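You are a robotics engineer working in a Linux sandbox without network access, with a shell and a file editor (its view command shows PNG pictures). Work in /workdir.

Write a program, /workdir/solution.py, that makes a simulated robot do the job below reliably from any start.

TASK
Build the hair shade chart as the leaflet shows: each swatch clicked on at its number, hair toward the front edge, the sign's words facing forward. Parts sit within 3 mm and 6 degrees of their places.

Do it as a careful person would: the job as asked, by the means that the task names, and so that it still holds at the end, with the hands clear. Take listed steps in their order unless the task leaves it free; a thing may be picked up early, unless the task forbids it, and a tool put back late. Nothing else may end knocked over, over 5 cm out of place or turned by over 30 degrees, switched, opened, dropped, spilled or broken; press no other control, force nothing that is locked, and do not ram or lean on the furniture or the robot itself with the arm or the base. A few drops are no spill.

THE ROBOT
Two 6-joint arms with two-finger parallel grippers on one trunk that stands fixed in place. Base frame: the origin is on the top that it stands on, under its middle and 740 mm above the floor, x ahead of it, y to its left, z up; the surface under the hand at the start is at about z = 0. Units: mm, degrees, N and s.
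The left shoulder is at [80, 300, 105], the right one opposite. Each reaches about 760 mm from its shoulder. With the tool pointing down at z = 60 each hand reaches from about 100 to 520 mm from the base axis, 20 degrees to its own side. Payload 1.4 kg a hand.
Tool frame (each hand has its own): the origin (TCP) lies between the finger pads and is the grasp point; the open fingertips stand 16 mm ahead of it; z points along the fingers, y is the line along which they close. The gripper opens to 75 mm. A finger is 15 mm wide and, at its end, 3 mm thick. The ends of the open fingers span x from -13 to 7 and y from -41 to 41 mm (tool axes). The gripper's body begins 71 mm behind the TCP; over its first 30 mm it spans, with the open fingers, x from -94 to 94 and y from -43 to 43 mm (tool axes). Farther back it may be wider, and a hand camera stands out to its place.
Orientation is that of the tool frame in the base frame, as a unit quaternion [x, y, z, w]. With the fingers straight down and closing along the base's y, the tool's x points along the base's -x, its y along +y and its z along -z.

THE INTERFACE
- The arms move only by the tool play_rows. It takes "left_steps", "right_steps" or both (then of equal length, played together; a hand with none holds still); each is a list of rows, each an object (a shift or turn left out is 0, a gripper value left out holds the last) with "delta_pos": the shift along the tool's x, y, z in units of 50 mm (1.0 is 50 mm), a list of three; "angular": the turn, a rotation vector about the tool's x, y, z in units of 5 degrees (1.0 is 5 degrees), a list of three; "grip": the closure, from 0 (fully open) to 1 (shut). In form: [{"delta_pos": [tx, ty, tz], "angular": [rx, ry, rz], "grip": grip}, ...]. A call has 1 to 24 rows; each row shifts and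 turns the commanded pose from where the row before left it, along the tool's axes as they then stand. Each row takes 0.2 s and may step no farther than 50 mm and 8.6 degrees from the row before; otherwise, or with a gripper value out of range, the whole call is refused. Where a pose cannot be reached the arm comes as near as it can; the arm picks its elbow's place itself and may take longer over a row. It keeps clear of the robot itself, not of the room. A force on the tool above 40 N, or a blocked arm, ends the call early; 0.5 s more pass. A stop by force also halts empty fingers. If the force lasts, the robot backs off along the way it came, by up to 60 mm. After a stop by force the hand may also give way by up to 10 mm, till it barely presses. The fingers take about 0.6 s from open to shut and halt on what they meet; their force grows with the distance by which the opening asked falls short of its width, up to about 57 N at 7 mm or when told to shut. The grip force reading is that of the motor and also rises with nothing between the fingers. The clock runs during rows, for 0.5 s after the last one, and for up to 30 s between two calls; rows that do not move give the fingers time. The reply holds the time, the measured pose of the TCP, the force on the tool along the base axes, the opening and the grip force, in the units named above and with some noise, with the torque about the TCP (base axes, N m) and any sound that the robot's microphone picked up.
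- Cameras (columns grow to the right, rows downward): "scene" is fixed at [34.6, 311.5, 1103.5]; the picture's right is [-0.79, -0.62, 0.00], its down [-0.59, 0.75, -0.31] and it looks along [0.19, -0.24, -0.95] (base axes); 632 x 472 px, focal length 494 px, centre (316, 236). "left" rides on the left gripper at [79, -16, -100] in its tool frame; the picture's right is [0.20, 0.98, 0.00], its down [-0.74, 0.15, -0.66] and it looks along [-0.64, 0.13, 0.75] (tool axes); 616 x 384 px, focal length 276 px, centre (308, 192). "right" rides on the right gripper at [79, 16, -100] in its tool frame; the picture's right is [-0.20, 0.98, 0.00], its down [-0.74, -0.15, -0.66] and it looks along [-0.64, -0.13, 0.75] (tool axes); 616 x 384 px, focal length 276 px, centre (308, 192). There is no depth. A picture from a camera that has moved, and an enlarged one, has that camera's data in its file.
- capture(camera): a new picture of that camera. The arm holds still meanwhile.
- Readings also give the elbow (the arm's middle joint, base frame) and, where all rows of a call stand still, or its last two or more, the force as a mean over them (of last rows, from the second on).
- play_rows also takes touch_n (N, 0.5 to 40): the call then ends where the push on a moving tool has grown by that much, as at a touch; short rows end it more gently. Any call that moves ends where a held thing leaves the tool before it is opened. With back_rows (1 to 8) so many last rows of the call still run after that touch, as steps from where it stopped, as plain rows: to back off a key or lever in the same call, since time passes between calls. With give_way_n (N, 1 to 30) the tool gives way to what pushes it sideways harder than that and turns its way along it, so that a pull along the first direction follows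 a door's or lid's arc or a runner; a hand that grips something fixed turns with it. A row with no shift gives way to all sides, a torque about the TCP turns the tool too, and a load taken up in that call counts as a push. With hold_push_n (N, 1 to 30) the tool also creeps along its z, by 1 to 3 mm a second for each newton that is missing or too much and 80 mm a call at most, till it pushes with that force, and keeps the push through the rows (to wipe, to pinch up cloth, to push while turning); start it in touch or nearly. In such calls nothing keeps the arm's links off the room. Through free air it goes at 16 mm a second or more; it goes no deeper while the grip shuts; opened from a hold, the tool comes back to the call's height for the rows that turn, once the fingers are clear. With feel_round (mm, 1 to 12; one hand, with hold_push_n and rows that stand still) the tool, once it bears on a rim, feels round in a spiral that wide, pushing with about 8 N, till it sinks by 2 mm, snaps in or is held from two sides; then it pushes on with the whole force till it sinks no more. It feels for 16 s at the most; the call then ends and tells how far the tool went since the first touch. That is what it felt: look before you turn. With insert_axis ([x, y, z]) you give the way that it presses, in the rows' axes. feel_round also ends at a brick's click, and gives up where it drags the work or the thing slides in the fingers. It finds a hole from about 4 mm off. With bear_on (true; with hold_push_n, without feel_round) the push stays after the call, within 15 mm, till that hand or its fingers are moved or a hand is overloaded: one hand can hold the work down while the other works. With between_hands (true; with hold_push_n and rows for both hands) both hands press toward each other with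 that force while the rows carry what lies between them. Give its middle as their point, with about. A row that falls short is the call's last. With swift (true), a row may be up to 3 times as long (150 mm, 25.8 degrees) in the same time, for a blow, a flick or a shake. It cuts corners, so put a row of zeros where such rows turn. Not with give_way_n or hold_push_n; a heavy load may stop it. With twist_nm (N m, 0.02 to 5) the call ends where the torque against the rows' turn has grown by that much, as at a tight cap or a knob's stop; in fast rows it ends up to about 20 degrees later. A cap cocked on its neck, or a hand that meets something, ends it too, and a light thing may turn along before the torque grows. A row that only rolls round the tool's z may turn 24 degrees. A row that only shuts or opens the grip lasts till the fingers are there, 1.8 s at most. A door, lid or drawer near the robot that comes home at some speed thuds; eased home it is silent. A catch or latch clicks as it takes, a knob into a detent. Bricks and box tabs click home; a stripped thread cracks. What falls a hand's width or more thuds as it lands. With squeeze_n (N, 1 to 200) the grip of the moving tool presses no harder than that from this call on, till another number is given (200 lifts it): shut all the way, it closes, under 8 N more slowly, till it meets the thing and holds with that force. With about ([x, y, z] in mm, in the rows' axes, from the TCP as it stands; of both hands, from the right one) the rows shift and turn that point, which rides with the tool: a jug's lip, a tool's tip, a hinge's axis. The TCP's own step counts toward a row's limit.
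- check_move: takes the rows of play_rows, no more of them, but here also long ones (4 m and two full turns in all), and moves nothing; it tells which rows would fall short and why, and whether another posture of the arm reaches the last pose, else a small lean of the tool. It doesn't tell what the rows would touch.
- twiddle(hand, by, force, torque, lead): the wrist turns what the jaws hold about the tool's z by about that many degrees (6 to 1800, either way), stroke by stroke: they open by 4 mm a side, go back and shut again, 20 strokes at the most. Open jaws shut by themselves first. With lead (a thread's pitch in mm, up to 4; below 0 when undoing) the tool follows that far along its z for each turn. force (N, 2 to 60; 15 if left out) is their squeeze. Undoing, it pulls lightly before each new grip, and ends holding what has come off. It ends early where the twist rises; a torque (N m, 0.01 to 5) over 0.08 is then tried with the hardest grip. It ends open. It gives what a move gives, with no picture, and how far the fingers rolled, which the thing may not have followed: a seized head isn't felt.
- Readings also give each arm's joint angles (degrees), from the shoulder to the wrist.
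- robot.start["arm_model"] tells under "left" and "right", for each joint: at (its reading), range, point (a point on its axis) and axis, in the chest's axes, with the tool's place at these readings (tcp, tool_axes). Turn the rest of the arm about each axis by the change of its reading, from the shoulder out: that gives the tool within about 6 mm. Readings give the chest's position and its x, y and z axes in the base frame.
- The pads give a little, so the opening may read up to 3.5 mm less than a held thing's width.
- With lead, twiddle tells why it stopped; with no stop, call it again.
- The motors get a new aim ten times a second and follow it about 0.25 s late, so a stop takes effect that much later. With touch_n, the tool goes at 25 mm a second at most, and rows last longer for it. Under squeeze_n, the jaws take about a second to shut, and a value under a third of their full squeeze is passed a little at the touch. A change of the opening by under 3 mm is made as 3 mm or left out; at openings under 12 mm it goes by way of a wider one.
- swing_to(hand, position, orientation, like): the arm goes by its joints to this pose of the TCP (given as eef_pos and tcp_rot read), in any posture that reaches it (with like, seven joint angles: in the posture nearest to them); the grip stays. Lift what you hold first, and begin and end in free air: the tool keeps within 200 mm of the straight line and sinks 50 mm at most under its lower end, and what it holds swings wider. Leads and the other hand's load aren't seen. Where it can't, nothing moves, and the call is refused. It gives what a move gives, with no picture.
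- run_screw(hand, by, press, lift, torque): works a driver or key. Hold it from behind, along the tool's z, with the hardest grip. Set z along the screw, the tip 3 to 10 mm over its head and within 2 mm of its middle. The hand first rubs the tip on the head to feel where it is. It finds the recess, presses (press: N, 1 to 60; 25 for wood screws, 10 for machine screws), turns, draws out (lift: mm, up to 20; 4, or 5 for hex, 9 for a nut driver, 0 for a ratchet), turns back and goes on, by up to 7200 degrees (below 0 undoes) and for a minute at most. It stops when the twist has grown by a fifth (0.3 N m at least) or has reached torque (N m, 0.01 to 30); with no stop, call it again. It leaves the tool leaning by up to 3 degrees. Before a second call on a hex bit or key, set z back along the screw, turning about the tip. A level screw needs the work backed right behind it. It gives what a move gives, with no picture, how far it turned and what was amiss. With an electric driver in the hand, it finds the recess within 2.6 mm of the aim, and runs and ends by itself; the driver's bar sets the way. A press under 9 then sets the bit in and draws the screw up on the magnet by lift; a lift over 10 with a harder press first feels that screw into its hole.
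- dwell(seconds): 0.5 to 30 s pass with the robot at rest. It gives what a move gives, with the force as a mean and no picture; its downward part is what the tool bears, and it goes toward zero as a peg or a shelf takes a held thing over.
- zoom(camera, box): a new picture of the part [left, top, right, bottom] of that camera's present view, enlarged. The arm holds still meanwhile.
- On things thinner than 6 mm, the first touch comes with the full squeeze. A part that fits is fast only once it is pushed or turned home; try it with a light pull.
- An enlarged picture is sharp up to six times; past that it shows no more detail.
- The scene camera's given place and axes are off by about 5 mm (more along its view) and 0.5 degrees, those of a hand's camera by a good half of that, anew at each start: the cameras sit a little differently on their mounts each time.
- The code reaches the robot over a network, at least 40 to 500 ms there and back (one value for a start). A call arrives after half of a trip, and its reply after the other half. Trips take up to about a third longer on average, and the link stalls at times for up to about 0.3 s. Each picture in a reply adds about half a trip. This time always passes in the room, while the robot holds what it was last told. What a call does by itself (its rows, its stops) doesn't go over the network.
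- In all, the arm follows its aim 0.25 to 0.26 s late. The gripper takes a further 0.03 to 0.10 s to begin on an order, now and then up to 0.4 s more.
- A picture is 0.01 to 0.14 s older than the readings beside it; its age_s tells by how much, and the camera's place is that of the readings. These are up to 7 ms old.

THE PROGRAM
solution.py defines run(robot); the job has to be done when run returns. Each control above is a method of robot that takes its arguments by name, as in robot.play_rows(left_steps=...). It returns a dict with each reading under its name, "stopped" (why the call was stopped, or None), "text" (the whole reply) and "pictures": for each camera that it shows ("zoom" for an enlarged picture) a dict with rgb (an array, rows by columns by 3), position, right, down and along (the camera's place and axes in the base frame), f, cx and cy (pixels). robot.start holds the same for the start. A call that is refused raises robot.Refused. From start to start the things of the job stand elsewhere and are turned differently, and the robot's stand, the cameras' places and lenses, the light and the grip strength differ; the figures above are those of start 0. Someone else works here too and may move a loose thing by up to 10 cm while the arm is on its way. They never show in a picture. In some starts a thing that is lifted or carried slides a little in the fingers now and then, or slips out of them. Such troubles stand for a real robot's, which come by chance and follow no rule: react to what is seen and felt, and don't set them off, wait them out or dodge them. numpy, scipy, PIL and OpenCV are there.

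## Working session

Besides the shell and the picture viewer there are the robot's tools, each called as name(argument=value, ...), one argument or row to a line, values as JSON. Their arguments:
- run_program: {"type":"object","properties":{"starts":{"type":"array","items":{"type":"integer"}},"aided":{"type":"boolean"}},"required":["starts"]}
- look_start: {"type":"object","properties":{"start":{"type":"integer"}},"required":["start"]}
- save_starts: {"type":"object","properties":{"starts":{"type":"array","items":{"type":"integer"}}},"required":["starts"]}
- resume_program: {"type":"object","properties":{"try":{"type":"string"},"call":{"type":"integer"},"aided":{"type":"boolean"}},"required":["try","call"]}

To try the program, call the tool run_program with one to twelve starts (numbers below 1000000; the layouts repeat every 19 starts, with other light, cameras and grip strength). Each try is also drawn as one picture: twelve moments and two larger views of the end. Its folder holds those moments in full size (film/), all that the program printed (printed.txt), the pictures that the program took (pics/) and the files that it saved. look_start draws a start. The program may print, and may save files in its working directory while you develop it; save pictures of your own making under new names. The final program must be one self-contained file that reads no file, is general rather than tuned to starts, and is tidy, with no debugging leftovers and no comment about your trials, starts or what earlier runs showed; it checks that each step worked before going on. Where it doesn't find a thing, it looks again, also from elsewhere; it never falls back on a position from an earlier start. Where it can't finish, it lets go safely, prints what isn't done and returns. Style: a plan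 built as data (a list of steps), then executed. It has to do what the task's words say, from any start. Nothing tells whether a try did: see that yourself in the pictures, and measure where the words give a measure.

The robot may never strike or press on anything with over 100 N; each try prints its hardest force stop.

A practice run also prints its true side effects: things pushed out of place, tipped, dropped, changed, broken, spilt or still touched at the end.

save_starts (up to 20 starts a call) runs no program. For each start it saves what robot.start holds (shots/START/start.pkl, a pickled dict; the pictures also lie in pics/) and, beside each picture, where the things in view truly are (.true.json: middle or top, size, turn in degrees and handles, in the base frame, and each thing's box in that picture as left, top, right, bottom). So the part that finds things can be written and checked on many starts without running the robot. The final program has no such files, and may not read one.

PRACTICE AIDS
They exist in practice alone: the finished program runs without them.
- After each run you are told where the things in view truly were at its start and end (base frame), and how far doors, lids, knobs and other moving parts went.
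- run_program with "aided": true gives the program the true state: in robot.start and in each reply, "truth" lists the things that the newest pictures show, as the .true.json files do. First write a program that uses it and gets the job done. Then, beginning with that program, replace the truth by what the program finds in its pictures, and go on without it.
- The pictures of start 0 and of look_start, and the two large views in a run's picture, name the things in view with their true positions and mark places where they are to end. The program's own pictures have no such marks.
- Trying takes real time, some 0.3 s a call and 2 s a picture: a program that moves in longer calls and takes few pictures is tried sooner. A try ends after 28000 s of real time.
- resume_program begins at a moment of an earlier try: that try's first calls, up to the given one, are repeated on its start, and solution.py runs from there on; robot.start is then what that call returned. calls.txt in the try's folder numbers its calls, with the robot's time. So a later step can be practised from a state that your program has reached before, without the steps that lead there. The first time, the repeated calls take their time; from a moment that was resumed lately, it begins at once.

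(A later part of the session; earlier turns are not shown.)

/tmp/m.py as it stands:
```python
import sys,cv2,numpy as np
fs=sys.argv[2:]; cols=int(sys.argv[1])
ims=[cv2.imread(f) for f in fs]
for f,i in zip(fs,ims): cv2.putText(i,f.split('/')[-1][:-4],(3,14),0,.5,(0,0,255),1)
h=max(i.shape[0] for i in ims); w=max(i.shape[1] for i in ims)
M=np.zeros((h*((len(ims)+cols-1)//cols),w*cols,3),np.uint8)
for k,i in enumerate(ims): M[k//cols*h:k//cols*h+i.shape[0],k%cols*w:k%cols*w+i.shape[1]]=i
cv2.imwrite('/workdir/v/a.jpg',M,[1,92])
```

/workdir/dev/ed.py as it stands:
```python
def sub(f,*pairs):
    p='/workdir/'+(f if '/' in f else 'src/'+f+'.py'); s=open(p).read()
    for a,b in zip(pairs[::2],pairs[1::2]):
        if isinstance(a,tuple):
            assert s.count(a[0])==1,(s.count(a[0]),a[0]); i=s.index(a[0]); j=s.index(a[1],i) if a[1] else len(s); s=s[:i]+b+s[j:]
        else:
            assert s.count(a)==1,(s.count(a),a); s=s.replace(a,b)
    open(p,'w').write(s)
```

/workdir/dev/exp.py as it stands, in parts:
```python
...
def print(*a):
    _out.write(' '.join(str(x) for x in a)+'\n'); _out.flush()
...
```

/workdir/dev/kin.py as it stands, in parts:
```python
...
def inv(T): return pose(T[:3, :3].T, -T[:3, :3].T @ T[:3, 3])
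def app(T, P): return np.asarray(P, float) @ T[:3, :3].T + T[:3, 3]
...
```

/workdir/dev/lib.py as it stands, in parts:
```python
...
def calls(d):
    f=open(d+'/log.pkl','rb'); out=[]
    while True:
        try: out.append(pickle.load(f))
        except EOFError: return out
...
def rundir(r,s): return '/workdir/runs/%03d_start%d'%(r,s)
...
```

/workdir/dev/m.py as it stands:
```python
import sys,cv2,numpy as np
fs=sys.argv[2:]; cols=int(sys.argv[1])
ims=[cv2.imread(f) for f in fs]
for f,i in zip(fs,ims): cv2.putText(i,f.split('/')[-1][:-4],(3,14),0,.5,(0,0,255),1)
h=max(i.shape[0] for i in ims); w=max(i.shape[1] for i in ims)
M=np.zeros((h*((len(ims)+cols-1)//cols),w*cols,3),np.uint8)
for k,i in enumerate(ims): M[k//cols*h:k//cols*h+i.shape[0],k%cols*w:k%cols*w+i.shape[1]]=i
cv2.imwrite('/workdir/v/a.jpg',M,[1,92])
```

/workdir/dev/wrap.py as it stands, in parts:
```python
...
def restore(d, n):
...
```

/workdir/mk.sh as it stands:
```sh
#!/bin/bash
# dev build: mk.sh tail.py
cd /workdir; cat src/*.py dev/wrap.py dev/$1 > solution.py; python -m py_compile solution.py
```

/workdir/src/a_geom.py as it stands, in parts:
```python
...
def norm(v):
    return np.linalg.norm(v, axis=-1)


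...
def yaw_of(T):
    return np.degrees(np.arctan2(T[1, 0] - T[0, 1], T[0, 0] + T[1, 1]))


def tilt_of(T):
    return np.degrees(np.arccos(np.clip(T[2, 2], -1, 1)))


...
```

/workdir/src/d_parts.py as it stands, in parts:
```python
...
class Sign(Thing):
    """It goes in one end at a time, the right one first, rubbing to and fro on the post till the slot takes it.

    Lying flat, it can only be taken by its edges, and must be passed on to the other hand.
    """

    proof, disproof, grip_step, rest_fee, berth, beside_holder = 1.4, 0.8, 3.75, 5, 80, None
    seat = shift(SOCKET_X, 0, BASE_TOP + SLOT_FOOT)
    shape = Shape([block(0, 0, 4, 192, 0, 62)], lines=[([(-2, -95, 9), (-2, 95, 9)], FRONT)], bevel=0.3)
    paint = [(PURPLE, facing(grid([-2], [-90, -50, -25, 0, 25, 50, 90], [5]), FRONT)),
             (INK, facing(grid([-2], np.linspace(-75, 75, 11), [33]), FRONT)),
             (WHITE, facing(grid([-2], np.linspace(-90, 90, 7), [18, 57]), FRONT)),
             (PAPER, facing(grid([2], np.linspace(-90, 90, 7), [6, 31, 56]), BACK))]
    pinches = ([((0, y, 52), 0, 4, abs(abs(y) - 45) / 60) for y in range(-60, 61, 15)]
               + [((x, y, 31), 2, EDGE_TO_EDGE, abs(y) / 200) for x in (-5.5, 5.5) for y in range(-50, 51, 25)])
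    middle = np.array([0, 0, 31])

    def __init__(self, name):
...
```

```bash
cd /workdir && cat src/i_job.py; cat dev/wrap.py dev/x1.py
```

```text
# ---------------------------------------------------------------- the job

LOOKOUTS = np.array([(30, -10, 75, 80, 90, 90), (50, 25, 75, 70, 100, -50), (45, 5, 100, 62, 90, 30),
                     (0, -25, 90, 80, 90, 90), (-15, 5, 60, 80, 90, 90)], float)
PRESS_FORCES, SETBACK_EFFORT = (24, 33), 3


class Builder:
    def __init__(self, robot, parts):
        self.link, self.world = Link(robot), World(parts)
        self.arms = [Arm(self.link, hand) for hand in ("left", "right")]
        self.eyes = Eyes(self.link, self.arms, self.world)
        self.stale = self.upset = False

    # Moving about

    def sweep(self, arm, goal, width=None):
        """Moves an arm to some joint angles, over whatever is in the way."""
        arm.anchor()
        arm.fix = np.eye(4)
        corners = route(arm, goal, self.world.relief(arm.held), width or arm.width)
        arm.play([*arm.paced(corners, 0.7 if arm.held else 1), goal], width)

    def clear_away(self, but=None):
        for arm in self.arms:
            if arm is not but and arm.q[0] > REST[0] + 5:
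                self.sweep(arm, REST)

    def travel(self, arm, T, width=None):
        self.clear_away(but=arm)
        arm.fix = np.eye(4)
        self.sweep(arm, arm.angles(T), width)

    # Looking

    def survey(self):
        """Swings both arms out of the scene camera's sight and finds everything."""
        aside = np.r_[-90, REST[1:]]
        for arm in self.arms:
            self.sweep(arm, aside)
            arm.play(arm.paced([self.eyes.hideout(arm)], 1))
        try:
            self.eyes.survey()
        finally:
            for arm in self.arms:
                arm.play(arm.paced([aside, REST], 1))
                arm.anchored = None
        self.stale = False

    def look_around(self, wanted):
        """Looks from the hands, from one lookout after the other, for as long as more is wanted."""
        for arm, q in itertools.product(reversed(self.arms), LOOKOUTS):
            if wanted():
                self.clear_away(but=arm)
                self.sweep(arm, q, 75)
                view = self.eyes.look(arm)
                snap("cal", view, self.world.shapes())  #D
                if view.placed:
                    self.eyes.review(view)
                if view.placed and self.world.doubtful() and view.T[2, 3] > 300:
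                    self.eyes.find_doubtful(arm.view(zoom=1.875), around(view.T[:3, 3], 340))

    def get_ready(self):
        """Finds everything. Looking from all lookouts also teaches where the hands truly are."""
        self.survey()
        self.look_around(lambda: True)
        self.look_around(self.world.doubtful)
        sign = self.world.parts[-1]
        if sign.T is not None:
            self.world.holder = [(HOLDER, shift(z=-sign.T[2, 3]) @ sign.T)]

    def sight(self, arm):
        """Where the held part is over the chart, by a fresh picture."""
        view = self.eyes.look(arm, at_chart=True)
        if not view.placed:
            raise Setback("the chart is not where it was")
        self.eyes.in_hand(view, arm)

    # Handling a part

    def approach(self, thing, move):
        """Hovers over a thing and tells whether it lies as the move expects."""
        expected, tool = thing.T, thing.T @ move.grip
        self.travel(move.arm, shift(z=headroom(thing, thing.T, tool)) @ tool, max(move.width + 13, 45))
        self.eyes.examine(self.eyes.look(move.arm), thing)
        return max(gap(expected, thing.T)) < 8

    def close_on(self, thing, move):
        """Shuts the fingers on a thing, which comes square between them."""
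        arm = move.arm
        arm.grip(0)
        note("  width", arm.width)  #D
        if not max(move.width - 5.5, 1.5) < arm.width < move.width + 2:
            raise Setback("the fingers missed it")
        hold, pinch, axis = inv(arm.tool) @ thing.T, app(move.grip, PINCH), np.abs(move.grip[:3, 1]).argmax()
        squared = rotv(np.cross(hold[:3, axis] * np.sign(hold[1, axis]), (0, 1, 0))) @ hold[:3, :3]
        arm.hold = arm.first_hold = pose(squared, app(hold, pinch) * (1, 0, 1) - squared @ pinch)
        arm.held, arm.taken_at = thing, thing.refuge(move.width)
        thing.clicked = False
        spy(arm, "grip")  #D

    def pick(self, thing, move):
        """Takes a thing and lifts it. For the edges of a flat one, the fingertips go right down."""
        arm, T, relief = move.arm, thing.T @ move.grip, self.world.relief(thing)
        T[2, 3] += max(0, 3.2 - relief.clearance(app(T, finger_points(move.width + 2)), 0))
        arm.settle(shift(z=headroom(thing, thing.T, T) - 10) @ T, T, width=move.width + 13)
        if gap(arm.tool, T)[0] > 2:
            arm.settle(T)
        if move.width == EDGE_TO_EDGE:
            arm.play(arm.shaken(arm.angles(shift(z=-5.5) @ T))[2:])
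        self.close_on(thing, move)
        lifted = shift(z=np.clip(8 - relief.clearance(app(thing.T, thing.shape.corners), 0), HOVER, 65)) @ arm.tool
        arm.play(arm.straight([lifted, shift(-thing.berth * move.final) @ lifted], 0.25))

    def let_go(self, arm, rest=None):
        """Opens the fingers with the arm relaxed, and lifts them clear. The part comes to lie as high and level as its rest."""
        thing, rise = arm.held, HOVER
        if thing:
            thing.T, arm.held = arm.tool @ arm.hold, None
            if rest is not None:
                thing.T = pose(rest[:3, :3], np.r_[thing.T[:2, 3], rest[2, 3]])
            rise = headroom(thing, thing.T, arm.tool)
        arm.play([arm.q] * 3, min(arm.width + 13, 75))
        arm.glide(shift(z=rise) @ arm.tool)

    def put_down(self, thing, move):
        arm = move.arm
        self.travel(arm, shift(z=20) @ move.target @ inv(arm.hold))
        self.eyes.in_hand(self.eyes.look(arm), arm)
        arm.play(arm.straight([shift(z=z) @ move.target @ inv(arm.hold) for z in (12, -2)], 0.2))
        self.let_go(arm, move.target)

    def pass_on(self, thing, move):
        """Holds a thing out for the other hand, which takes it on to its seat. Whichever hand ends up empty draws back."""
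        giver, taker, grip = move.arm, move.then.arm, move.then.grip
        self.travel(giver, move.target @ inv(giver.hold))
        self.eyes.in_hand(self.eyes.look(giver), giver)
        thing.T = giver.tool @ giver.hold
        self.sweep(taker, taker.angles(thing.T @ grip @ shift(z=-STAND_OFF)), 35)
        try:
            for z in (-35, 0):
                self.eyes.examine(self.eyes.look(taker), thing)
                taker.settle(thing.T @ grip @ shift(z=z - 25), thing.T @ grip @ shift(z=z))
            self.close_on(thing, move.then)
            giver.held = None
        finally:
            empty, width = (taker, 35) if giver.held else (giver, 75)
            empty.anchor()
            empty.play([empty.q] * 3, width)
            empty.glide(empty.tool @ shift(z=-45))
        self.insert(thing, move.then)

    def aim(self, arm, entry, start):
        """Brings the held part to the start of its way in."""
        lifted, tool = shift(z=max(0, -arm.misses(entry.probes, start)[:, 2].min())) @ arm.tool, start @ inv(arm.hold)
        arm.settle(lifted, shift(-entry.in_front) @ tool, tool)
        self.sight(arm)
        for _ in range(4):
            miss, tool = arm.misses(entry.probes, start), start @ inv(arm.hold)
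            note("  aim", miss)  #D
            if miss[:, 2].min() > 4:
                arm.glide(shift(-entry.in_front, 0, 3) @ arm.tool)
                arm.glide(shift(-entry.in_front) @ tool)
            elif (np.abs(miss[:, :2]) < entry.within).all():
                break
            arm.settle(tool)

    def lead(self, arm, entry, way):
        """Leads the held part through some poses, and tells how far above its seat it ends."""
        way = way @ inv(arm.hold)
        arm.play([*arm.straight(way, entry.speed), *arm.shaken(arm.angles(way[-1]))[2:]])
        note("  DOWN", arm.misses(entry.probes, self.world.seat(arm.held)), arm.reading("wrist_force"))  #D
        return arm.misses(entry.probes, self.world.seat(arm.held))[:, 2].max()

    def enter(self, arm, entry):
        """Leads the held part along its way in, again and again till it has gone in."""
        for nudge in entry.nudges:
            base = self.world.base.T @ shift(*nudge)
            self.aim(arm, entry, base @ entry.start)
            if all(self.lead(arm, entry, base @ way) < height for way, height in entry.legs):
                return
        raise Setback("it does not go in")

    def insert(self, thing, move):
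        arm = move.arm
        self.travel(arm, self.world.way_in(thing)[0] @ inv(arm.hold))
        self.sight(arm)
        self.enter(arm, thing.entry)
        self.let_go(arm)
        thing.T = move.target
        self.eyes.examine(self.eyes.look(arm, at_chart=True), thing)
        note("  RESULT", thing.name, to_twist(inv(move.target) @ thing.T))  #D

    def press_home(self, thing, move):
        """Presses on a swatch's clip with the shut fingertips till it is heard to click."""
        arm, R = move.arm, (self.world.seat(thing) @ move.grip)[:3, :3]
        tip, top = np.array([1 - np.clip(30 * R[2, 0], -3, 3), 0, 16]), app(self.world.seat(thing), (0, 0, thing.shape.hi[2]))
        above, touching, clear = (pose(R, top + (0, 0, z) - R @ tip) for z in (5, -2.5, 18))
        for force in PRESS_FORCES:
            arm.settle(above, width=0)
            pressing = arm.angles(touching) + np.outer([0.15, 0.4, 0.7, 0.92, 1, 1, 0.7, 0.35, 0.1], arm.push(np.array([0, 0, -force]), top))
            arm.play([*arm.straight([touching], 0.1), *pressing, *map(arm.angles, (touching, above, clear))])
            note("  pressed", force, thing.clicked)  #D
            if thing.clicked:
                return

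    def take_back(self, arm):
        """Returns what a hand still holds to where it was taken. Tried for a second time, it leaves that undone."""
        thing, origin, arm.taken_at = arm.held, arm.taken_at, None
        arm.grip(0)
        if arm.width < 1.5:
            arm.held = None
            thing.lose()
        elif origin is not None:
            arm.glide(shift(z=max(0, 95 - app(arm.tool @ arm.hold, thing.shape.corners)[:, 2].min())) @ arm.tool)
            self.travel(arm, shift(z=HOVER) @ origin @ inv(arm.hold))
            self.eyes.look(arm)
            arm.glide(origin @ inv(arm.hold), 0.15)
            self.let_go(arm, origin)

    def recover(self):
        """After a setback, brings both hands into free air and empty."""
        for arm in self.arms if self.upset else ():
            arm.anchor()
            if arm.held:
                self.take_back(arm)
            if arm.held or self.world.relief().clearance(app(arm.tool, finger_points(arm.width)), 10) < 5:
                self.let_go(arm)
        self.upset = False

    def take_stock(self):
        self.recover()
        if self.stale:
            self.survey()

    # Following the plan

    def choose_move(self, thing):
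        checkpoint(self, thing.name)  #D
        if thing.T is None or thing.blunders:
            self.look_around(lambda: thing.evidence < 0)
        if thing.T is None:
            raise Setback("it is not to be seen")
        move = clearing_move(self.world, self.arms, thing) or onward_move(self.world, self.arms, thing)
        if move is None:
            raise Setback("no hand can take it")
        note(" move", move.arm.hand, round(move.cost, 2), move.final, "ASIDE " + move.thing.name if move.thing is not thing else "", move.target[:3, 3], round(yaw_of(move.target)), round(tilt_of(move.target)), "grip", move.grip[:3, 2], app(move.grip, PINCH))  #D
        return move

    def make(self, thing, move):
        if not self.approach(thing, move):
            return
        if not self.world.in_place(thing) or thing.stuck and not thing.clicked:
            self.pick(thing, move)
            (self.insert if move.final else self.pass_on if move.then else self.put_down)(thing, move)
        if self.world.in_place(thing):
            if thing.clicks and not thing.clicked:
                self.press_home(thing, move)
            thing.T, thing.stuck = self.world.seat(thing), thing.clicks and not thing.clicked
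            thing.seated = not thing.stuck

    def advance(self, thing):
        """Takes a part one move nearer to its seat. Till it is through, the move counts as one that went wrong."""
        move = self.choose_move(thing)
        self.link.work = move.thing
        move.thing.blunders.append(move)
        self.make(move.thing, move)
        move.thing.blunders.pop()

    def attempt(self, action, *arguments):
        try:
            action(*arguments)
            return True
        except Setback as trouble:
            print("Setback:", trouble)
            note("SETBACK", trouble)  #D
            self.upset = self.stale = True
            return False

    def carry_out(self, plan, patience):
        """Always works on the plan's first part that isn't in its seat. After each step or setback, everything is looked over."""
        while any(self.attempt(self.take_stock) for _ in range(3)):
            due = [(step, part) for step in plan for part in step.parts
                   if not part.seated and part.effort < patience and all(need.seated for need in step.needs)]
            if not due:
                return
            step, part = due[0]
            part.effort += 1 if self.attempt(self.advance, part) else SETBACK_EFFORT
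            self.stale |= all(part.seated for part in step.parts)

    def finish(self):
        """Leaves both hands empty and clear."""
        for action in (self.recover, self.recover, self.clear_away):
            self.attempt(action)


Step = collections.namedtuple("Step", "parts needs")


def make_plan():
    """The leaflet's steps in their order: the parts to fit, and those that must be in place for it."""
    strips, posts = {row: Strip(row) for row in CHART}, [Post("left post", 1), Post("right post", -1)]
    return [Step(list(strips.values()), needs=[]),
            *(Step([Swatch(row, column) for column in range(len(COLUMNS))], needs=[strips[row]]) for row in CHART),
            Step(posts, needs=[]),
            Step([Sign("sign")], needs=posts)]


def run(robot):
    plan = make_plan()
    builder = Builder(robot, [part for step in plan for part in step.parts])
    builder.plan = plan  #D
    if any(builder.attempt(builder.get_ready) for _ in range(2)):
        for patience in (13, 28):
            builder.carry_out(plan, patience)
    builder.finish()
    undone = [part.name for part in builder.world.loose()]
    print("Not done: " + ", ".join(undone) if undone else "The shade chart is built.")
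    checkpoint(builder, "end")  #D


# ---- development harness
import os, pickle, time, traceback, glob, io
np.set_printoptions(precision=2, suppress=True, linewidth=200)
_S = dict(n=0, t=0, t0=time.time(), out=None)
def note(*a):
    if _S['out'] is None: _S['out'] = open('out.txt', 'w')
    _S['out'].write('%d %.0f ' % (_S['n'], _S['t']) + ' '.join(' '.join(str(x).split()) if isinstance(x, np.ndarray) else str(x) for x in a) + '\n'); _S['out'].flush()
def called(name, arguments, reply):
    _S['n'] += 1; _S['t'] = reply.get('t', _S['t'])
    extra = {k: v for k, v in reply.items() if not k.startswith(('left', 'right', 'chest', 'stopped in', 'stops so')) and k not in ('t', 'text', 'pictures') and v}
    if extra and (name not in ('capture', 'zoom') or 'heard' in extra): note('   !!', extra)
    if name in ('capture', 'zoom'):
        os.makedirs('my', exist_ok=True); k = 'zoom' if name == 'zoom' else arguments['camera']; p = reply['pictures'][k]; f = 'my/%04d_%s' % (_S['n'], k)
        cv2.imwrite(f + '.png', np.ascontiguousarray(np.asarray(p['rgb'], np.uint8)[:, :, ::-1]), [cv2.IMWRITE_PNG_COMPRESSION, 1])
        __import__('json').dump({a: np.asarray(b).tolist() for a, b in p.items() if a != 'rgb'}, open(f + '.json', 'w'))
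    if _S['n'] == 1: pickle.dump(_S['robot'].start, open('start.pkl', 'wb'))
    with open('log.pkl', 'ab') as f: pickle.dump((_S['n'], name, arguments, {k: v for k, v in reply.items() if k != 'pictures'}), f)
def snap(tag, v, parts, more=()):
    im = v.rgb.copy()
    for ps, bl, col in ((parts, more, (0, 255, 0)), (more, (), (255, 0, 255))):
        if ps:
            uv = v.project(v.outline(ps, bl)[0])
            for u in uv[v.shows(uv)]: cv2.circle(im, tuple(int(x) for x in np.rint(u * 16)), 8, col, -1, cv2.LINE_AA, 4)
    cv2.imwrite('s%04d_%s.jpg' % (_S['n'], tag), im[:, :, ::-1])
def record(kind, eyes, view, thing, arm=None):
    with open('sights.pkl', 'ab') as f: pickle.dump(dict(kind=kind, n=_S['n'], VT=view.T, covered=cv2.imencode('.png', view.covered)[1], name=thing.name, world={t.name: (t.T, t.seated) for t in eyes.world.things}, tool=arm and arm.tool, first=arm and arm.first_hold), f)
def spy(arm, tag):
    if _S.get('spy'):
        Q = app(inv(arm.mount), PINCH + (0, 0, 6)); c = np.round(Q[:2] / Q[2] * 276 + (308, 192)); arm.link.call('zoom', camera=arm.hand, box=np.r_[c - (102.5, 64), c + (102.5, 64)].tolist())
        with open('spy.pkl', 'ab') as f: pickle.dump(dict(tag=tag, n=_S['n'], name=arm.held.name, hand=arm.hand, mount=arm.mount, tool=arm.tool, hold=arm.hold, first=arm.first_hold, width=arm.width), f)
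class _P(pickle.Pickler):
    def persistent_id(s, o):
        if o is _S.get('robot', _S): return 'robot'
        if isinstance(o, type) and globals().get(o.__name__) is o and o.__name__ != 'Rotation': return o.__name__
class _U(pickle.Unpickler):
    def persistent_load(s, k): return _S.get('robot') if k == 'robot' else globals()[k]
def checkpoint(b, tag):
    note('== CHECKPOINT', tag, 'real %.0f cpu %.0f rss %d' % (time.time() - _S['t0'], time.process_time(), __import__('resource').getrusage(0).ru_maxrss/1024))
    sc = b.eyes.scene
    if sc is not None and not os.path.exists('scene.pkl'):
        c = copy.copy(sc); c.soft = None; c._edge_maps = None; c._likeness = {}; c.rgb = cv2.imencode('.jpg', sc.rgb, [1, 97])[1]; _P(open('scene.pkl', 'wb')).dump(c)
    b.eyes.scene = None
    kept = [t.clues for t in b.world.things]
    for t in b.world.things:
        if t.seated or not isinstance(t, Post): t.clues = []
        for v, _ in t.clues: v._edge_maps = None; v._likeness = {}
    with open('c%04d.pkl' % _S['n'], 'wb') as f: _P(f).dump(b)
    b.eyes.scene = sc
    for t, c in zip(b.world.things, kept): t.clues = c
def restore(d, n):
    b = _U(open('%s/c%04d.pkl' % (d, n), 'rb')).load()
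    c = b.eyes.scene = _U(open(d + '/scene.pkl', 'rb')).load(); c.rgb = cv2.imdecode(c.rgb, 1); c.soft = cv2.GaussianBlur(c.rgb.astype(np.float32), (0, 0), 0.7)
    for old, new in zip(b.world.parts, [p for s in make_plan() for p in s.parts]):
        for k, v in vars(new).items():
            if k in ('entry', 'paint') or not hasattr(old, k): setattr(old, k, v)
    w = b.world
    if not hasattr(w, 'holder'): w.holder = w.fixtures[1:]
    return b
cv2.setNumThreads(1)
_run = run
def run(robot):
    _S['robot']=robot
    try: _run(robot)
    except Exception: note(traceback.format_exc()); raise
```

```bash
cd /workdir && cat > /tmp/e.py <<'EOF'
exec(open('/workdir/dev/ed.py').read())
sub('d_parts', "[(-2, -95, 9), (-2, 95, 9)]", "[(-2, -95, 12), (-2, 95, 12)]", "[-90, -50, -25, 0, 25, 50, 90], [5])", "[-90, -50, -25, 0, 25, 50, 90], [6])")
EOF
python /tmp/e.py; ./mk.sh x1.py; cat dev/t17.py; time python dev/t17.py; ls runs; cat dev/lib.py
```

```text
exec(open('/workdir/dev/lib.py').read())
CASES=[(22,90,567,578),(22,91,530,626),(23,102,481,650),(23,105,0,555),(25,60,114,122),(25,105,105,112)]
ims=[]
for r,s,n,after in CASES:
    d=rundir(r,s); cs=[int(os.path.basename(f)[1:5]) for f in glob.glob(d+'/c*.pkl')]; n=max(c for c in cs if c<after)
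    b=restore(d,n); w=b.world; t=w.parts[-1]; R=b.link.robot=Replay(d,s,after)
    while R.pics[0][1]!='scene': R.pics.pop(0)
    b.link.state=R.pics[0][2]
    if not w.holder: w.holder=[(HOLDER, shift(z=-t.T[2, 3]) @ t.T)]
    t.lose(); t.blunders=[1]; t0=time.time()
    v=b.eyes.scene_view(); b.eyes.hunt(v,[t],TABLE); print(r,s,'%.0fs'%(time.time()-t0), t.T is not None and app(t.T,t.middle))
    c=v.around(grid([400,560],[-380,50],[0,60]))
    ims.append(draw(c,w.shapes([t]),text=str((r,s))))
save(tile(ims,3))
  hunt sign [ 472.29 -211.45   27.59] 178 114 [ 0.49  0.67  0.54 -0.22]
22 90 10s [ 500.57 -212.07   14.89]
  hunt sign [ 515.91 -282.19    7.03] -10 94 [0.54 0.7  0.88 0.18]
22 91 10s [ 546.35 -287.6     4.74]
  hunt sign [ 418.13 -251.07    8.  ] 0 90 [0.47 0.72 1.16 0.28]
23 102 5s [ 387.13 -251.19    8.  ]
  hunt sign [ 466.93 -243.91   14.  ] 1 0 [0.72 0.52 0.95 0.32]
23 105 2s [ 466.93 -243.91   45.  ]
  hunt sign [ 500.4  -191.03    1.15] 7 35 [0.65 0.75 1.56 0.53]
25 60 4s [ 518.07 -188.98   26.54]
  hunt sign [ 475.74 -159.24   25.58] 2 80 [0.54 0.8  1.48 0.43]
25 105 11s [ 506.19 -161.86   30.79]
002_start3
003_start4
004_start4
005_start4
005_start8
006_start0
006_start1
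006_start12
006_start14
006_start16
006_start17
006_start2
006_start6
006_start7
006_start9
007_start3
007_start4
008_start3
008_start4
009_start3
010_start2
010_start3
010_start7
010_start9
012_start19
012_start20
012_start21
012_start22
012_start23
012_start24
012_start25
012_start26
012_start27
012_start28
016_start110011
016_start20
016_start23
016_start33
016_start330033
016_start36
016_start37
016_start48
016_start550055
016_start6006
016_start69
016_start8008
017_start32
017_start39
017_start40
017_start44
017_start47
018_start47
019_start47
020_start76
020_start80
020_start81
020_start84
020_start86
020_start87
021_start110011
021_start16
021_start2
021_start20
021_start27
021_start330033
021_start47
021_start550055
021_start69
021_start80
021_start86
021_start87
022_start88
022_start90
022_start91
022_start92
022_start93
022_start94
023_start101
023_start102
023_start105
023_start106
023_start112
023_start60
024_start102
024_start105
024_start60
024_start91
025_start105
025_start60
026_start102
027_start102
import glob, json, pickle, time, sys, os
for _f in sorted(glob.glob('/workdir/src/*.py')): exec(compile(open(_f).read(),_f,'exec'))
exec(open('/workdir/dev/wrap.py').read())
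def note(*a): print(*a)
_snap=snap
def snap(*a): pass
def called(*a): pass
def make_parts(): return [p for s in make_plan() for p in s.parts]
def record(*a): pass
def loadpic(f):
    f=f[:-4] if f.endswith('.png') else f
    p=json.load(open(f+'.json')); p={k:np.array(v) if isinstance(v,list) else v for k,v in p.items()}
    p['rgb']=cv2.imread(f+'.png')[:,:,::-1].copy(); return p
def save(im,n='a'): cv2.imwrite(f'/workdir/v/{n}.png',np.ascontiguousarray(im[:,:,::-1]) if im.ndim==3 else im)
def tile(ims,cols):
    h=max(i.shape[0] for i in ims); w=max(i.shape[1] for i in ims)
    M=np.zeros((h*((len(ims)+cols-1)//cols),w*cols,3),np.uint8)
    for k,i in enumerate(ims): M[k//cols*h:k//cols*h+i.shape[0],k%cols*w:k%cols*w+i.shape[1]]=i if i.ndim==3 else i[...,None]
    return M
def draw(v,parts,blockers=(),s=1,im=None,col=(0,255,0),text=None):
    if im is None:
        im=v.rgb.copy(); im[v.covered>0]=im[v.covered>0]//2+np.array([40,0,0],np.uint8)
        im=cv2.resize(im,None,fx=s,fy=s,interpolation=cv2.INTER_CUBIC if s>1 else cv2.INTER_AREA)
    if parts:
        P,D=v.outline(parts,blockers); uv=v.project(P)
        for u in uv[v.shows(uv)]: cv2.circle(im,tuple(int(x) for x in np.rint(((u+.5)*s-.5)*16)),12,col,-1,cv2.LINE_AA,4)
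    if text: cv2.putText(im,text,(3,12),0,.45,(255,255,0))
    return im
def rect(v,F,xr,yr,s):
    X,Y=np.meshgrid(np.arange(xr[1],xr[0],-1/s),np.arange(yr[1],yr[0],-1/s),indexing='ij')
    return v.colours(v.project(app(F,np.stack([X,Y,0*X],-1)))).astype(np.uint8)
def runpics(run):
    """(call, name, kw, readings, picture file) for each picture of a run that saved log.pkl"""
    d=glob.glob(f'/workdir/runs/{run:03d}_*')[0]
    log=pickle.load(open(d+'/log.pkl','rb'))
    fs=sorted([f for f in glob.glob(d+'/pics/*.png') if not os.path.basename(f).startswith('000_')],key=lambda f:int(os.path.basename(f).split('_')[0]))
    out=[];last=None
    for n,name,kw,e in log:
        if 'left_eef_pos' in e: last=e
        if name in('capture','zoom') and len(out)<len(fs): out.append((n,name,kw,last,fs[len(out)]))
    return out,log
def readT(e,h): return pose(Rotation.from_quat(e[h+'_tcp_rot']).as_matrix(),e[h+'_eef_pos'])

def coverfingers(v,T,w):
    for s in(-1,1):
        P=np.array([(9,0,17),(-6,0,17),(9,4,17),(-6,4,17),(14,0,-65),(-65,0,-65),(18,26,-65),(-65,26,-65)],float)
        P[:,1]=s*(P[:,1]+w/2); v.cover(app(T,P),3*v.f/130)
    v.cover(app(T,grid([-94,5],[-60,60],[-66,-80])),5)
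def mosaic(s):
    fs=sorted(glob.glob(f'/workdir/runs/006_start{s}/pics/*zoom.png'))
    return stitch(loadpic(sorted(glob.glob(f'/workdir/runs/006_start{s}/pics/*scene.png'))[-1]),[loadpic(f) for f in fs],3)
SV=[0,1,2,6,7,9,12,14,16,17]
def truth(s):
    T={}
    for cam in ['scene','left','right']:
        for t in json.load(open(f'/workdir/shots/{s%19}/pics/000_{cam}.true.json'))['things']: T[(t['name'],tuple(t['centre']))]=t
    return list(T.values())
def calls(d):
    f=open(d+'/log.pkl','rb'); out=[]
    while True:
        try: out.append(pickle.load(f))
        except EOFError: return out
def pictures(d):
    fs=sorted(glob.glob(d+'/my/*.png'))
    out=[];last=None
    for n,name,kw,e in calls(d):
        if 'left_eef_pos' in e: last=e
        if name in('capture','zoom') and len(out)<len(fs): out.append((n,kw['camera'],last,fs[len(out)]))
    return out
def rundir(r,s): return '/workdir/runs/%03d_start%d'%(r,s)
class Replay:
    """Gives the recorded pictures in their order; a move sets the readings to those of the next picture."""
    class Refused(Exception): pass
    def __init__(s,d,start,after=0):
        s.pics=[p for p in pictures(d) if p[0]>after]; s.start=pickle.load(open(d+'/start.pkl','rb')); s.n=0; s.moved=True
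        if '021_' in d:
            k={}; out=[]
            for p in s.pics:
                if 'zoom' not in p[3]: k[p[1]]=k.get(p[1],0)+1
                if k[p[1]]<6: out.append(p)
            s.pics=out
    def __getattr__(s,name):
        def f(**kw):
            if name not in('capture','zoom'):
                while s.pics and 'zoom' in s.pics[0][3]: s.pics.pop(0)
                s.moved=True; return s.pics[0][2] if s.pics else s.e
            if name=='capture' and not s.moved: return dict(text='',pictures={kw['camera']:loadpic(s.file)})
            s.moved=False
            if name=='zoom' and not (s.pics and 'zoom' in s.pics[0][3]): return dict(text='',pictures={'zoom':loadpic(s.file)})
            s.n,c,s.e,file=s.pics.pop(0); s.file=file; assert c==kw['camera'],(s.n,c,kw)
            return dict(text='',pictures={'zoom' if name=='zoom' else c:loadpic(file)})
        return f
SURVEYS=[(21,s) for s in (20, 330033, 110011, 550055, 27, 69, 80, 87, 86, 47, 2, 16)]
OLD=[(16,s) for s in (20,330033,110011,23,550055,69,48,6006,8008,37,33,36)]+[(12,s) for s in (27,19,21,24,25,26)]+[(10,2)]
def alltruth(s):
    T={}
    for k in os.listdir('/workdir/shots'):
        if int(k)%19==s%19:
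            for cam in ['scene','left','right']:
                for t in json.load(open(f'/workdir/shots/{k}/pics/000_{cam}.true.json'))['things']: T[(t['name'],tuple(np.round(np.array(t['centre'])/4)))]=t
    return list(T.values())
def errors(w,s):
    """rigid offset of the world from the truth, and each thing's remaining error"""
    tr=alltruth(s); ts=[t for t in [w.base]+w.parts if t.T is not None]
    C=np.array([app(t.T,(t.shape.lo+t.shape.hi)/2 if not isinstance(t,Swatch) else (-19.3,0,8.5)) for t in ts]); key=lambda t:type(t).__name__.lower() if not isinstance(t,Sign) else 'chart sign'
    cand=[np.array([x['centre'] for x in tr if key(t) in x['name']]) for t in ts]
    M=shift(*(cand[0][0]-C[0])[:2])
    for _ in range(3):
        D=np.array([c[norm(c-p).argmin()] for c,p in zip(cand,app(M,C))]); ok=norm(D-app(M,C))<25
        a,b=C[ok]-C[ok].mean(0),D[ok]-D[ok].mean(0); R=Rz(np.degrees(np.angle(((b[:,0]+1j*b[:,1])*(a[:,0]-1j*a[:,1])).sum())))
        M=pose(R,(D[ok].mean(0)-R@C[ok].mean(0))*(1,1,0))
    w.M=M; return np.r_[(C[0]-app(M,C[0]))[:2],-yaw_of(M)],{t.name:e for t,e in zip(ts,app(M,C)-D)}
def sights(r,s,kind=None,name=''):
    f=open(rundir(r,s)+'/sights.pkl','rb'); out=[]
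    while True:
        try: x=pickle.load(f); out+=x if isinstance(x,list) else [x]
        except EOFError: break
    P={n:f for n,c,e,f in pictures(rundir(r,s))}
    for x in out: x['pic']=P[x['n']]; x['id']=(r,s,x['n'])
    return [x for x in out if kind in (None,x['kind']) and name in x['name']]
def sview(x):
    v=View(loadpic(x['pic'])); v.T=x['VT']; v.covered=cv2.imdecode(x['covered'],0); return v
def sworld(x):
    w=World(make_parts())
    for t in w.things: t.T,t.seated=x['world'][t.name]
    return w,[t for t in w.things if t.name==x['name']][0]
real	0m43.904s
user	0m51.042s
sys	0m0.808s
```

```bash
cd /workdir && awk '$1>=205 && $1<=300' runs/023_start105/out.txt | cut -c1-220 | grep -v confirm; cat dev/rep.py
```

```text
205 422    settle [ 1.15 -1.48 1.93 0.21 0.15 -0.08] [ 0.06 0.24 -0.91 0.43 0.03 0.06] [-0.01 0.02 -0.1 0.2 -0.03 0.04]
206 422   look right True [-1.03 0.01 -0.35 -0.08 0.21 0.05] sigma [1.16 1.16 1.15 0.31 0.31 0.3 ] 0.77 817
206 422   in hand swatch 5.6 [-0.5 -0.18 -0.45 -0.03 -0.49 -0.04] [0.18 0.8 0.15]
206 422   aim [0. 0.] [[-1.46 -1.22 -2.68]]
207 425    settle [-0.98 0.37 -0.91 -0.14 -0.05 0.24] [ 0.06 0.04 0.19 -0.05 0.05 -0.13] [ 0.01 0.1 -0.72 0.42 -0.03 0.05]
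207 425   aim [0. 0.] [[0.58 0.41 1.22]]
208 428   DOWN [[ 0.31 -0.07 0.59]] [-1.4 -1.2 0.3]
211 431   look right True [ 0.42 -0.02 0.75 0.14 0.17 -0.03] sigma [1.15 1.16 1.12 0.3 0.31 0.3 ] 0.81 936
211 431   lying swatch 5.6 [ 0.24 -0.07 0.94 0.38 -1.97 -2.51] [0.58 0.87 0.47]
211 431   RESULT swatch 5.6 [ 0.54 -0.02 0.95 0.38 -1.97 -2.51]
212 434    settle [ 0.5 -0.05 -0.06 0.02 0.1 -0.18] [-0.03 -0.07 0.11 -0.13 0.07 0.13] [ 0.03 0.12 -0.66 0.41 -0.01 0.01]
213 438    !! {'heard': 'snap'}
213 438   pressed 24 True
213 438 == CHECKPOINT swatch 6.4 real 882 cpu 91 rss 585
213 438  move right 1.23 False  [ 232.08 -339.82 6. ] -80 0 grip [ 0. 0. -1.] [-1. 0. 9.5]
215 444   look right False [-0.21 -0.08 -0.62 0.18 -0.04 -0.02] sigma [2.01 1.99 1.65 0.47 0.47 0.44] 0.74 949
215 444   lying swatch 6.4 [ 0.03 0.24 -0.02 -0.33 -0.4 0.23] [0.76 0.89 0.59]
216 448    settle [-7.4 -1.86 -5.94 0.73 -1.71 -0.07] [-0.06 0.64 1.25 -0.2 -0.83 0.03] [ 0.02 0.09 -0.62 0.36 0.01 0.05]
216 448 SETBACK the hand is held up
220 452 == CHECKPOINT swatch 6.4 real 911 cpu 94 rss 585
234 464   chart [ 0.05 0.02 0. -0. -0. -0.02] 0.63 2672
236 477  move right 1.93 False  [ 232.08 -339.82 6. ] -80 0 grip [ 0. 0. -1.] [-1. 0. 9.5]
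239 482   look right False [ 0.16 0.33 -0.17 0.15 -0.02 -0.18] sigma [1.2 1.21 1.21 0.33 0.34 0.32] 0.74 985
239 482   lying swatch 6.4 [-0.17 0.05 0.25 -0.2 -0.26 -0.06] [0.77 0.89 0.56]
240 486    settle [-4.73 -1.12 -4.41 0.45 -1.33 0.04] [-0.04 0.73 0.74 -0.16 -0.54 -0.07] [0. 0. 0. 0. 0. 0.]
241 489    settle [-5.92 -1.03 -4.26 0.45 -1.56 -0.19] [-0.1 0.68 0.79 0.08 -0.56 0.1 ] [0. 0. 0. 0. 0. 0.]
242 490   width 18.5
244 496    !! {'stopped': 'stopped in row 21 (right hand): the force on the tool passed its limit at 40 N (the readings are from after the stop); the commanded pose is now the measured one'}
244 496 SETBACK stopped in row 21 (right hand): the force on the tool passed its limit at 40 N (the readings are from after the stop); the commanded pose is now the measured one
252 510 == CHECKPOINT swatch 6.4 real 1033 cpu 101 rss 585
266 521   chart [-0. 0. 0. -0. -0. -0.] 0.63 2672
268 534  move right 1.13 False ASIDE left post [ 326. -436. 0.] -40 0 grip [ 0.13 0. -0.99] [ 0. 0. 54.]
271 541   look right False [-1.16 1.58 -0.4 0.52 0.26 -0.03] sigma [1.92 2. 1.56 0.43 0.43 0.41] 0.7 473
271 541   lying left post [ 0.62 -0.93 -0.13 -0.65 -0.37 -2.11] [0.91 0.86 0.35]
272 545    settle [-0.06 -0.45 0.37 -0.13 0.08 0.16] [ 0.23 0.05 -0.14 0.11 0.17 0.07] [0. 0. 0. 0. 0. 0.]
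273 546   width 17.3
275 550    !! {'stopped': 'stopped in row 6 (right hand): the held thing left the tool; the commanded pose is now the measured one'}
275 550 SETBACK stopped in row 6 (right hand): the held thing left the tool; the commanded pose is now the measured one
278 552 == CHECKPOINT swatch 6.4 real 1099 cpu 111 rss 604
292 563   chart [ 0. -0. 0. -0. -0. -0.] 0.63 2672
292 563   hunt left post [ 314.85 -398. -0. ] -133 0 [0.83 0.87 0.35 0.37]
294 576  move right 2.03 False  [ 227.92 -339.82 6. ] -100 0 grip [-0.26 0. -0.97] [-1. 0. 9.5]
297 582   look right False [ 0.89 -0.66 0.24 -0.03 0.07 -0.24] sigma [1.33 1.31 1.23 0.34 0.34 0.32] 0.74 645
297 582   lying swatch 6.4 [-1.12 -0.05 -0.02 -0.1 -0.15 -1.23] [0.82 0.93 0.58]
298 585    settle [-0.36 -0.25 0.13 -0.13 0.01 -0.19] [ 0.12 -0.09 0.04 0.05 0.11 0.31] [0. 0. 0. 0. 0. 0.]
299 587   width 18.9
import sys,re,glob
def report(d):
    out=[];cur=None
    for l in open(d+'/out.txt'):
        p=l.split(None,2)
        if len(p)<3 or not p[0].isdigit(): continue
        r=p[2].strip()
        if r.startswith('== CHECKPOINT'):
            n=re.sub(r' real.*','',r[14:]).replace('swatch ','').replace(' strip','')
            if n!=cur: out.append(' '+n+':'); cur=n
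        elif r.startswith('move'): out.append(r.split()[1][0].upper() if 'True' in r else r.split()[1][0])
        elif r.startswith('DOWN'): out.append('.')
        elif r.startswith('pressed'): out.append('+' if 'True' in r else '-')
        elif r.startswith('SETBACK'): out.append('[%s %s]'%(p[0],r[8:60]))
        elif r.startswith('hunt') and cur: out.append('h')
        elif r.startswith('SLID'): out.append('~')
        elif r.startswith('chart'): out.append('/')
        elif r.startswith('!!') and 'snap' not in r and 'stopped' not in r: out.append('{%s %s}'%(p[0],r[3:60]))
        elif 'Traceback' in r: out.append('CRASH')
    print(d.split('/')[-1],'t',p[1],''.join(out))
for a in sys.argv[1:]:
    for d in sorted(glob.glob('/workdir/runs/%s*'%a)): report(d)
```

```bash
cd /workdir && cat > dev/t18.py <<'EOF'
exec(open('/workdir/dev/lib.py').read())
d=rundir(23,105)
b=restore(d,213); w=b.world
for t in w.things:
    if t.T is not None and not t.seated: print(t.name, t.T[:3,3], round(yaw_of(t.T)), round(tilt_of(t.T)), round(t.evidence,2))
C={n:e for n,_,_,e in calls(d)}
arm=b.arms[1]
for n in (216,240,241,244):
    b.link.state=C[n]; T=arm.tool; print(n, T[:3,3], T[:3,:3].T.round(2).tolist(), C[n]['right_wrist_force'], C[n]['right_wrist_torque'])
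    for t in w.parts:
        if t.T is not None and norm(t.T[:2,3]-T[:2,3])<160: print('    ',t.name,'top in tool frame',app(inv(T),app(t.T,(0,0,t.shape.hi[2]))))
EOF
python dev/t18.py; ls runs/023_start105/s02[1-9]*.jpg; python dev/m.py 2 runs/023_start105/s0215_lying.jpg runs/023_start105/s0239_lying.jpg runs/023_start105/s0271_lying.jpg runs/023_start105/s0297_lying.jpg
```

```text
base [351.77  46.29   0.  ] 0 0 0.41
left tray [332.63 368.55  -0.  ] 0 0 0.39
right tray [ 332.27 -246.09   -0.  ] 0 0 0.45
leaflet [529.44 -29.65   1.5 ] 0 60 0.16
swatch 6.4 [ 230.1  -297.33    5.9 ] -1 0 0.51
swatch 8.3 [ 316.18 -190.75    5.9 ] -1 0 0.37
swatch 9.5 [ 316.07 -243.76    6.  ] 0 0 0.45
swatch V2 [ 230.13 -244.18    5.9 ] -1 0 0.55
swatch B1 [ 402.18 -296.79    6.  ] 0 0 0.47
swatch T3 [ 230.12 -137.76    5.9 ] -1 0 0.43
swatch S1 [ 402.03 -190.66    5.9 ] 0 0 0.41
left post [ 294.56 -345.14    6.  ] -46 0 0.43
right post [ 454.36 -402.75    8.62] -49 90 0.24
sign [ 468.08 -245.96    6.  ] 0 0 0.53
216 [ 235.78 -298.97   33.47] [[-1.0, 0.01, -0.04], [0.01, 1.0, -0.02], [0.04, -0.02, -1.0]] [-0.2, 0.5, 3.6] [-0.18, -0.26, -0.02]
     swatch 6.4 top in tool frame [ 6.11  1.81 10.31]
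     swatch 8.3 top in tool frame [-79.28 108.93  11.58]
     swatch 9.5 top in tool frame [-79.49  55.93  12.53]
     swatch V2 top in tool frame [ 6.39 54.95  9.25]
     left post top in tool frame [-60.68 -46.61 -39.25]
240 [ 232.75 -297.81   32.2 ] [[-1.0, 0.01, -0.04], [0.01, 1.0, -0.02], [0.04, -0.02, -1.0]] [-1.1, 0.7, 4.5] [-0.19, -0.29, -0.01]
     swatch 6.4 top in tool frame [3.01 0.65 9.18]
     swatch 8.3 top in tool frame [-82.4  107.77  10.24]
     swatch 9.5 top in tool frame [-82.6   54.77  11.21]
     swatch V2 top in tool frame [ 3.28 53.79  8.11]
     left post top in tool frame [-63.68 -47.78 -40.5 ]
241 [ 233.94 -297.74   32.06] [[-1.0, 0.0, -0.04], [0.0, 1.0, -0.02], [0.04, -0.02, -1.0]] [-0.8, 0.7, 3.9] [-0.18, -0.28, 0.0]
     swatch 6.4 top in tool frame [4.22 0.58 8.98]
     swatch 8.3 top in tool frame [-81.61 107.36  10.39]
     swatch 9.5 top in tool frame [-81.6   54.35  11.35]
     swatch V2 top in tool frame [ 4.28 53.72  7.92]
     left post top in tool frame [-62.47 -48.12 -40.44]
244 [ 278.87 -358.46  101.17] [[-0.18, 0.98, -0.09], [0.97, 0.19, 0.13], [0.14, -0.06, -0.99]] [0.2, 0.3, 0.4] [0.03, 0.01, 0.0]
     swatch 6.4 top in tool frame [ 75.37 -46.2   66.53]
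     swatch 9.5 top in tool frame [112.68  47.55  75.44]
     swatch V2 top in tool frame [127.48 -36.23  63.24]
     swatch B1 top in tool frame [ 45.47 121.48  91.06]
     left post top in tool frame [12.48 14.51 26.29]
runs/023_start105/s0211_lying.jpg
runs/023_start105/s0215_lying.jpg
runs/023_start105/s0234_survey.jpg
runs/023_start105/s0239_lying.jpg
runs/023_start105/s0266_survey.jpg
runs/023_start105/s0271_lying.jpg
runs/023_start105/s0292_survey.jpg
runs/023_start105/s0297_lying.jpg
```

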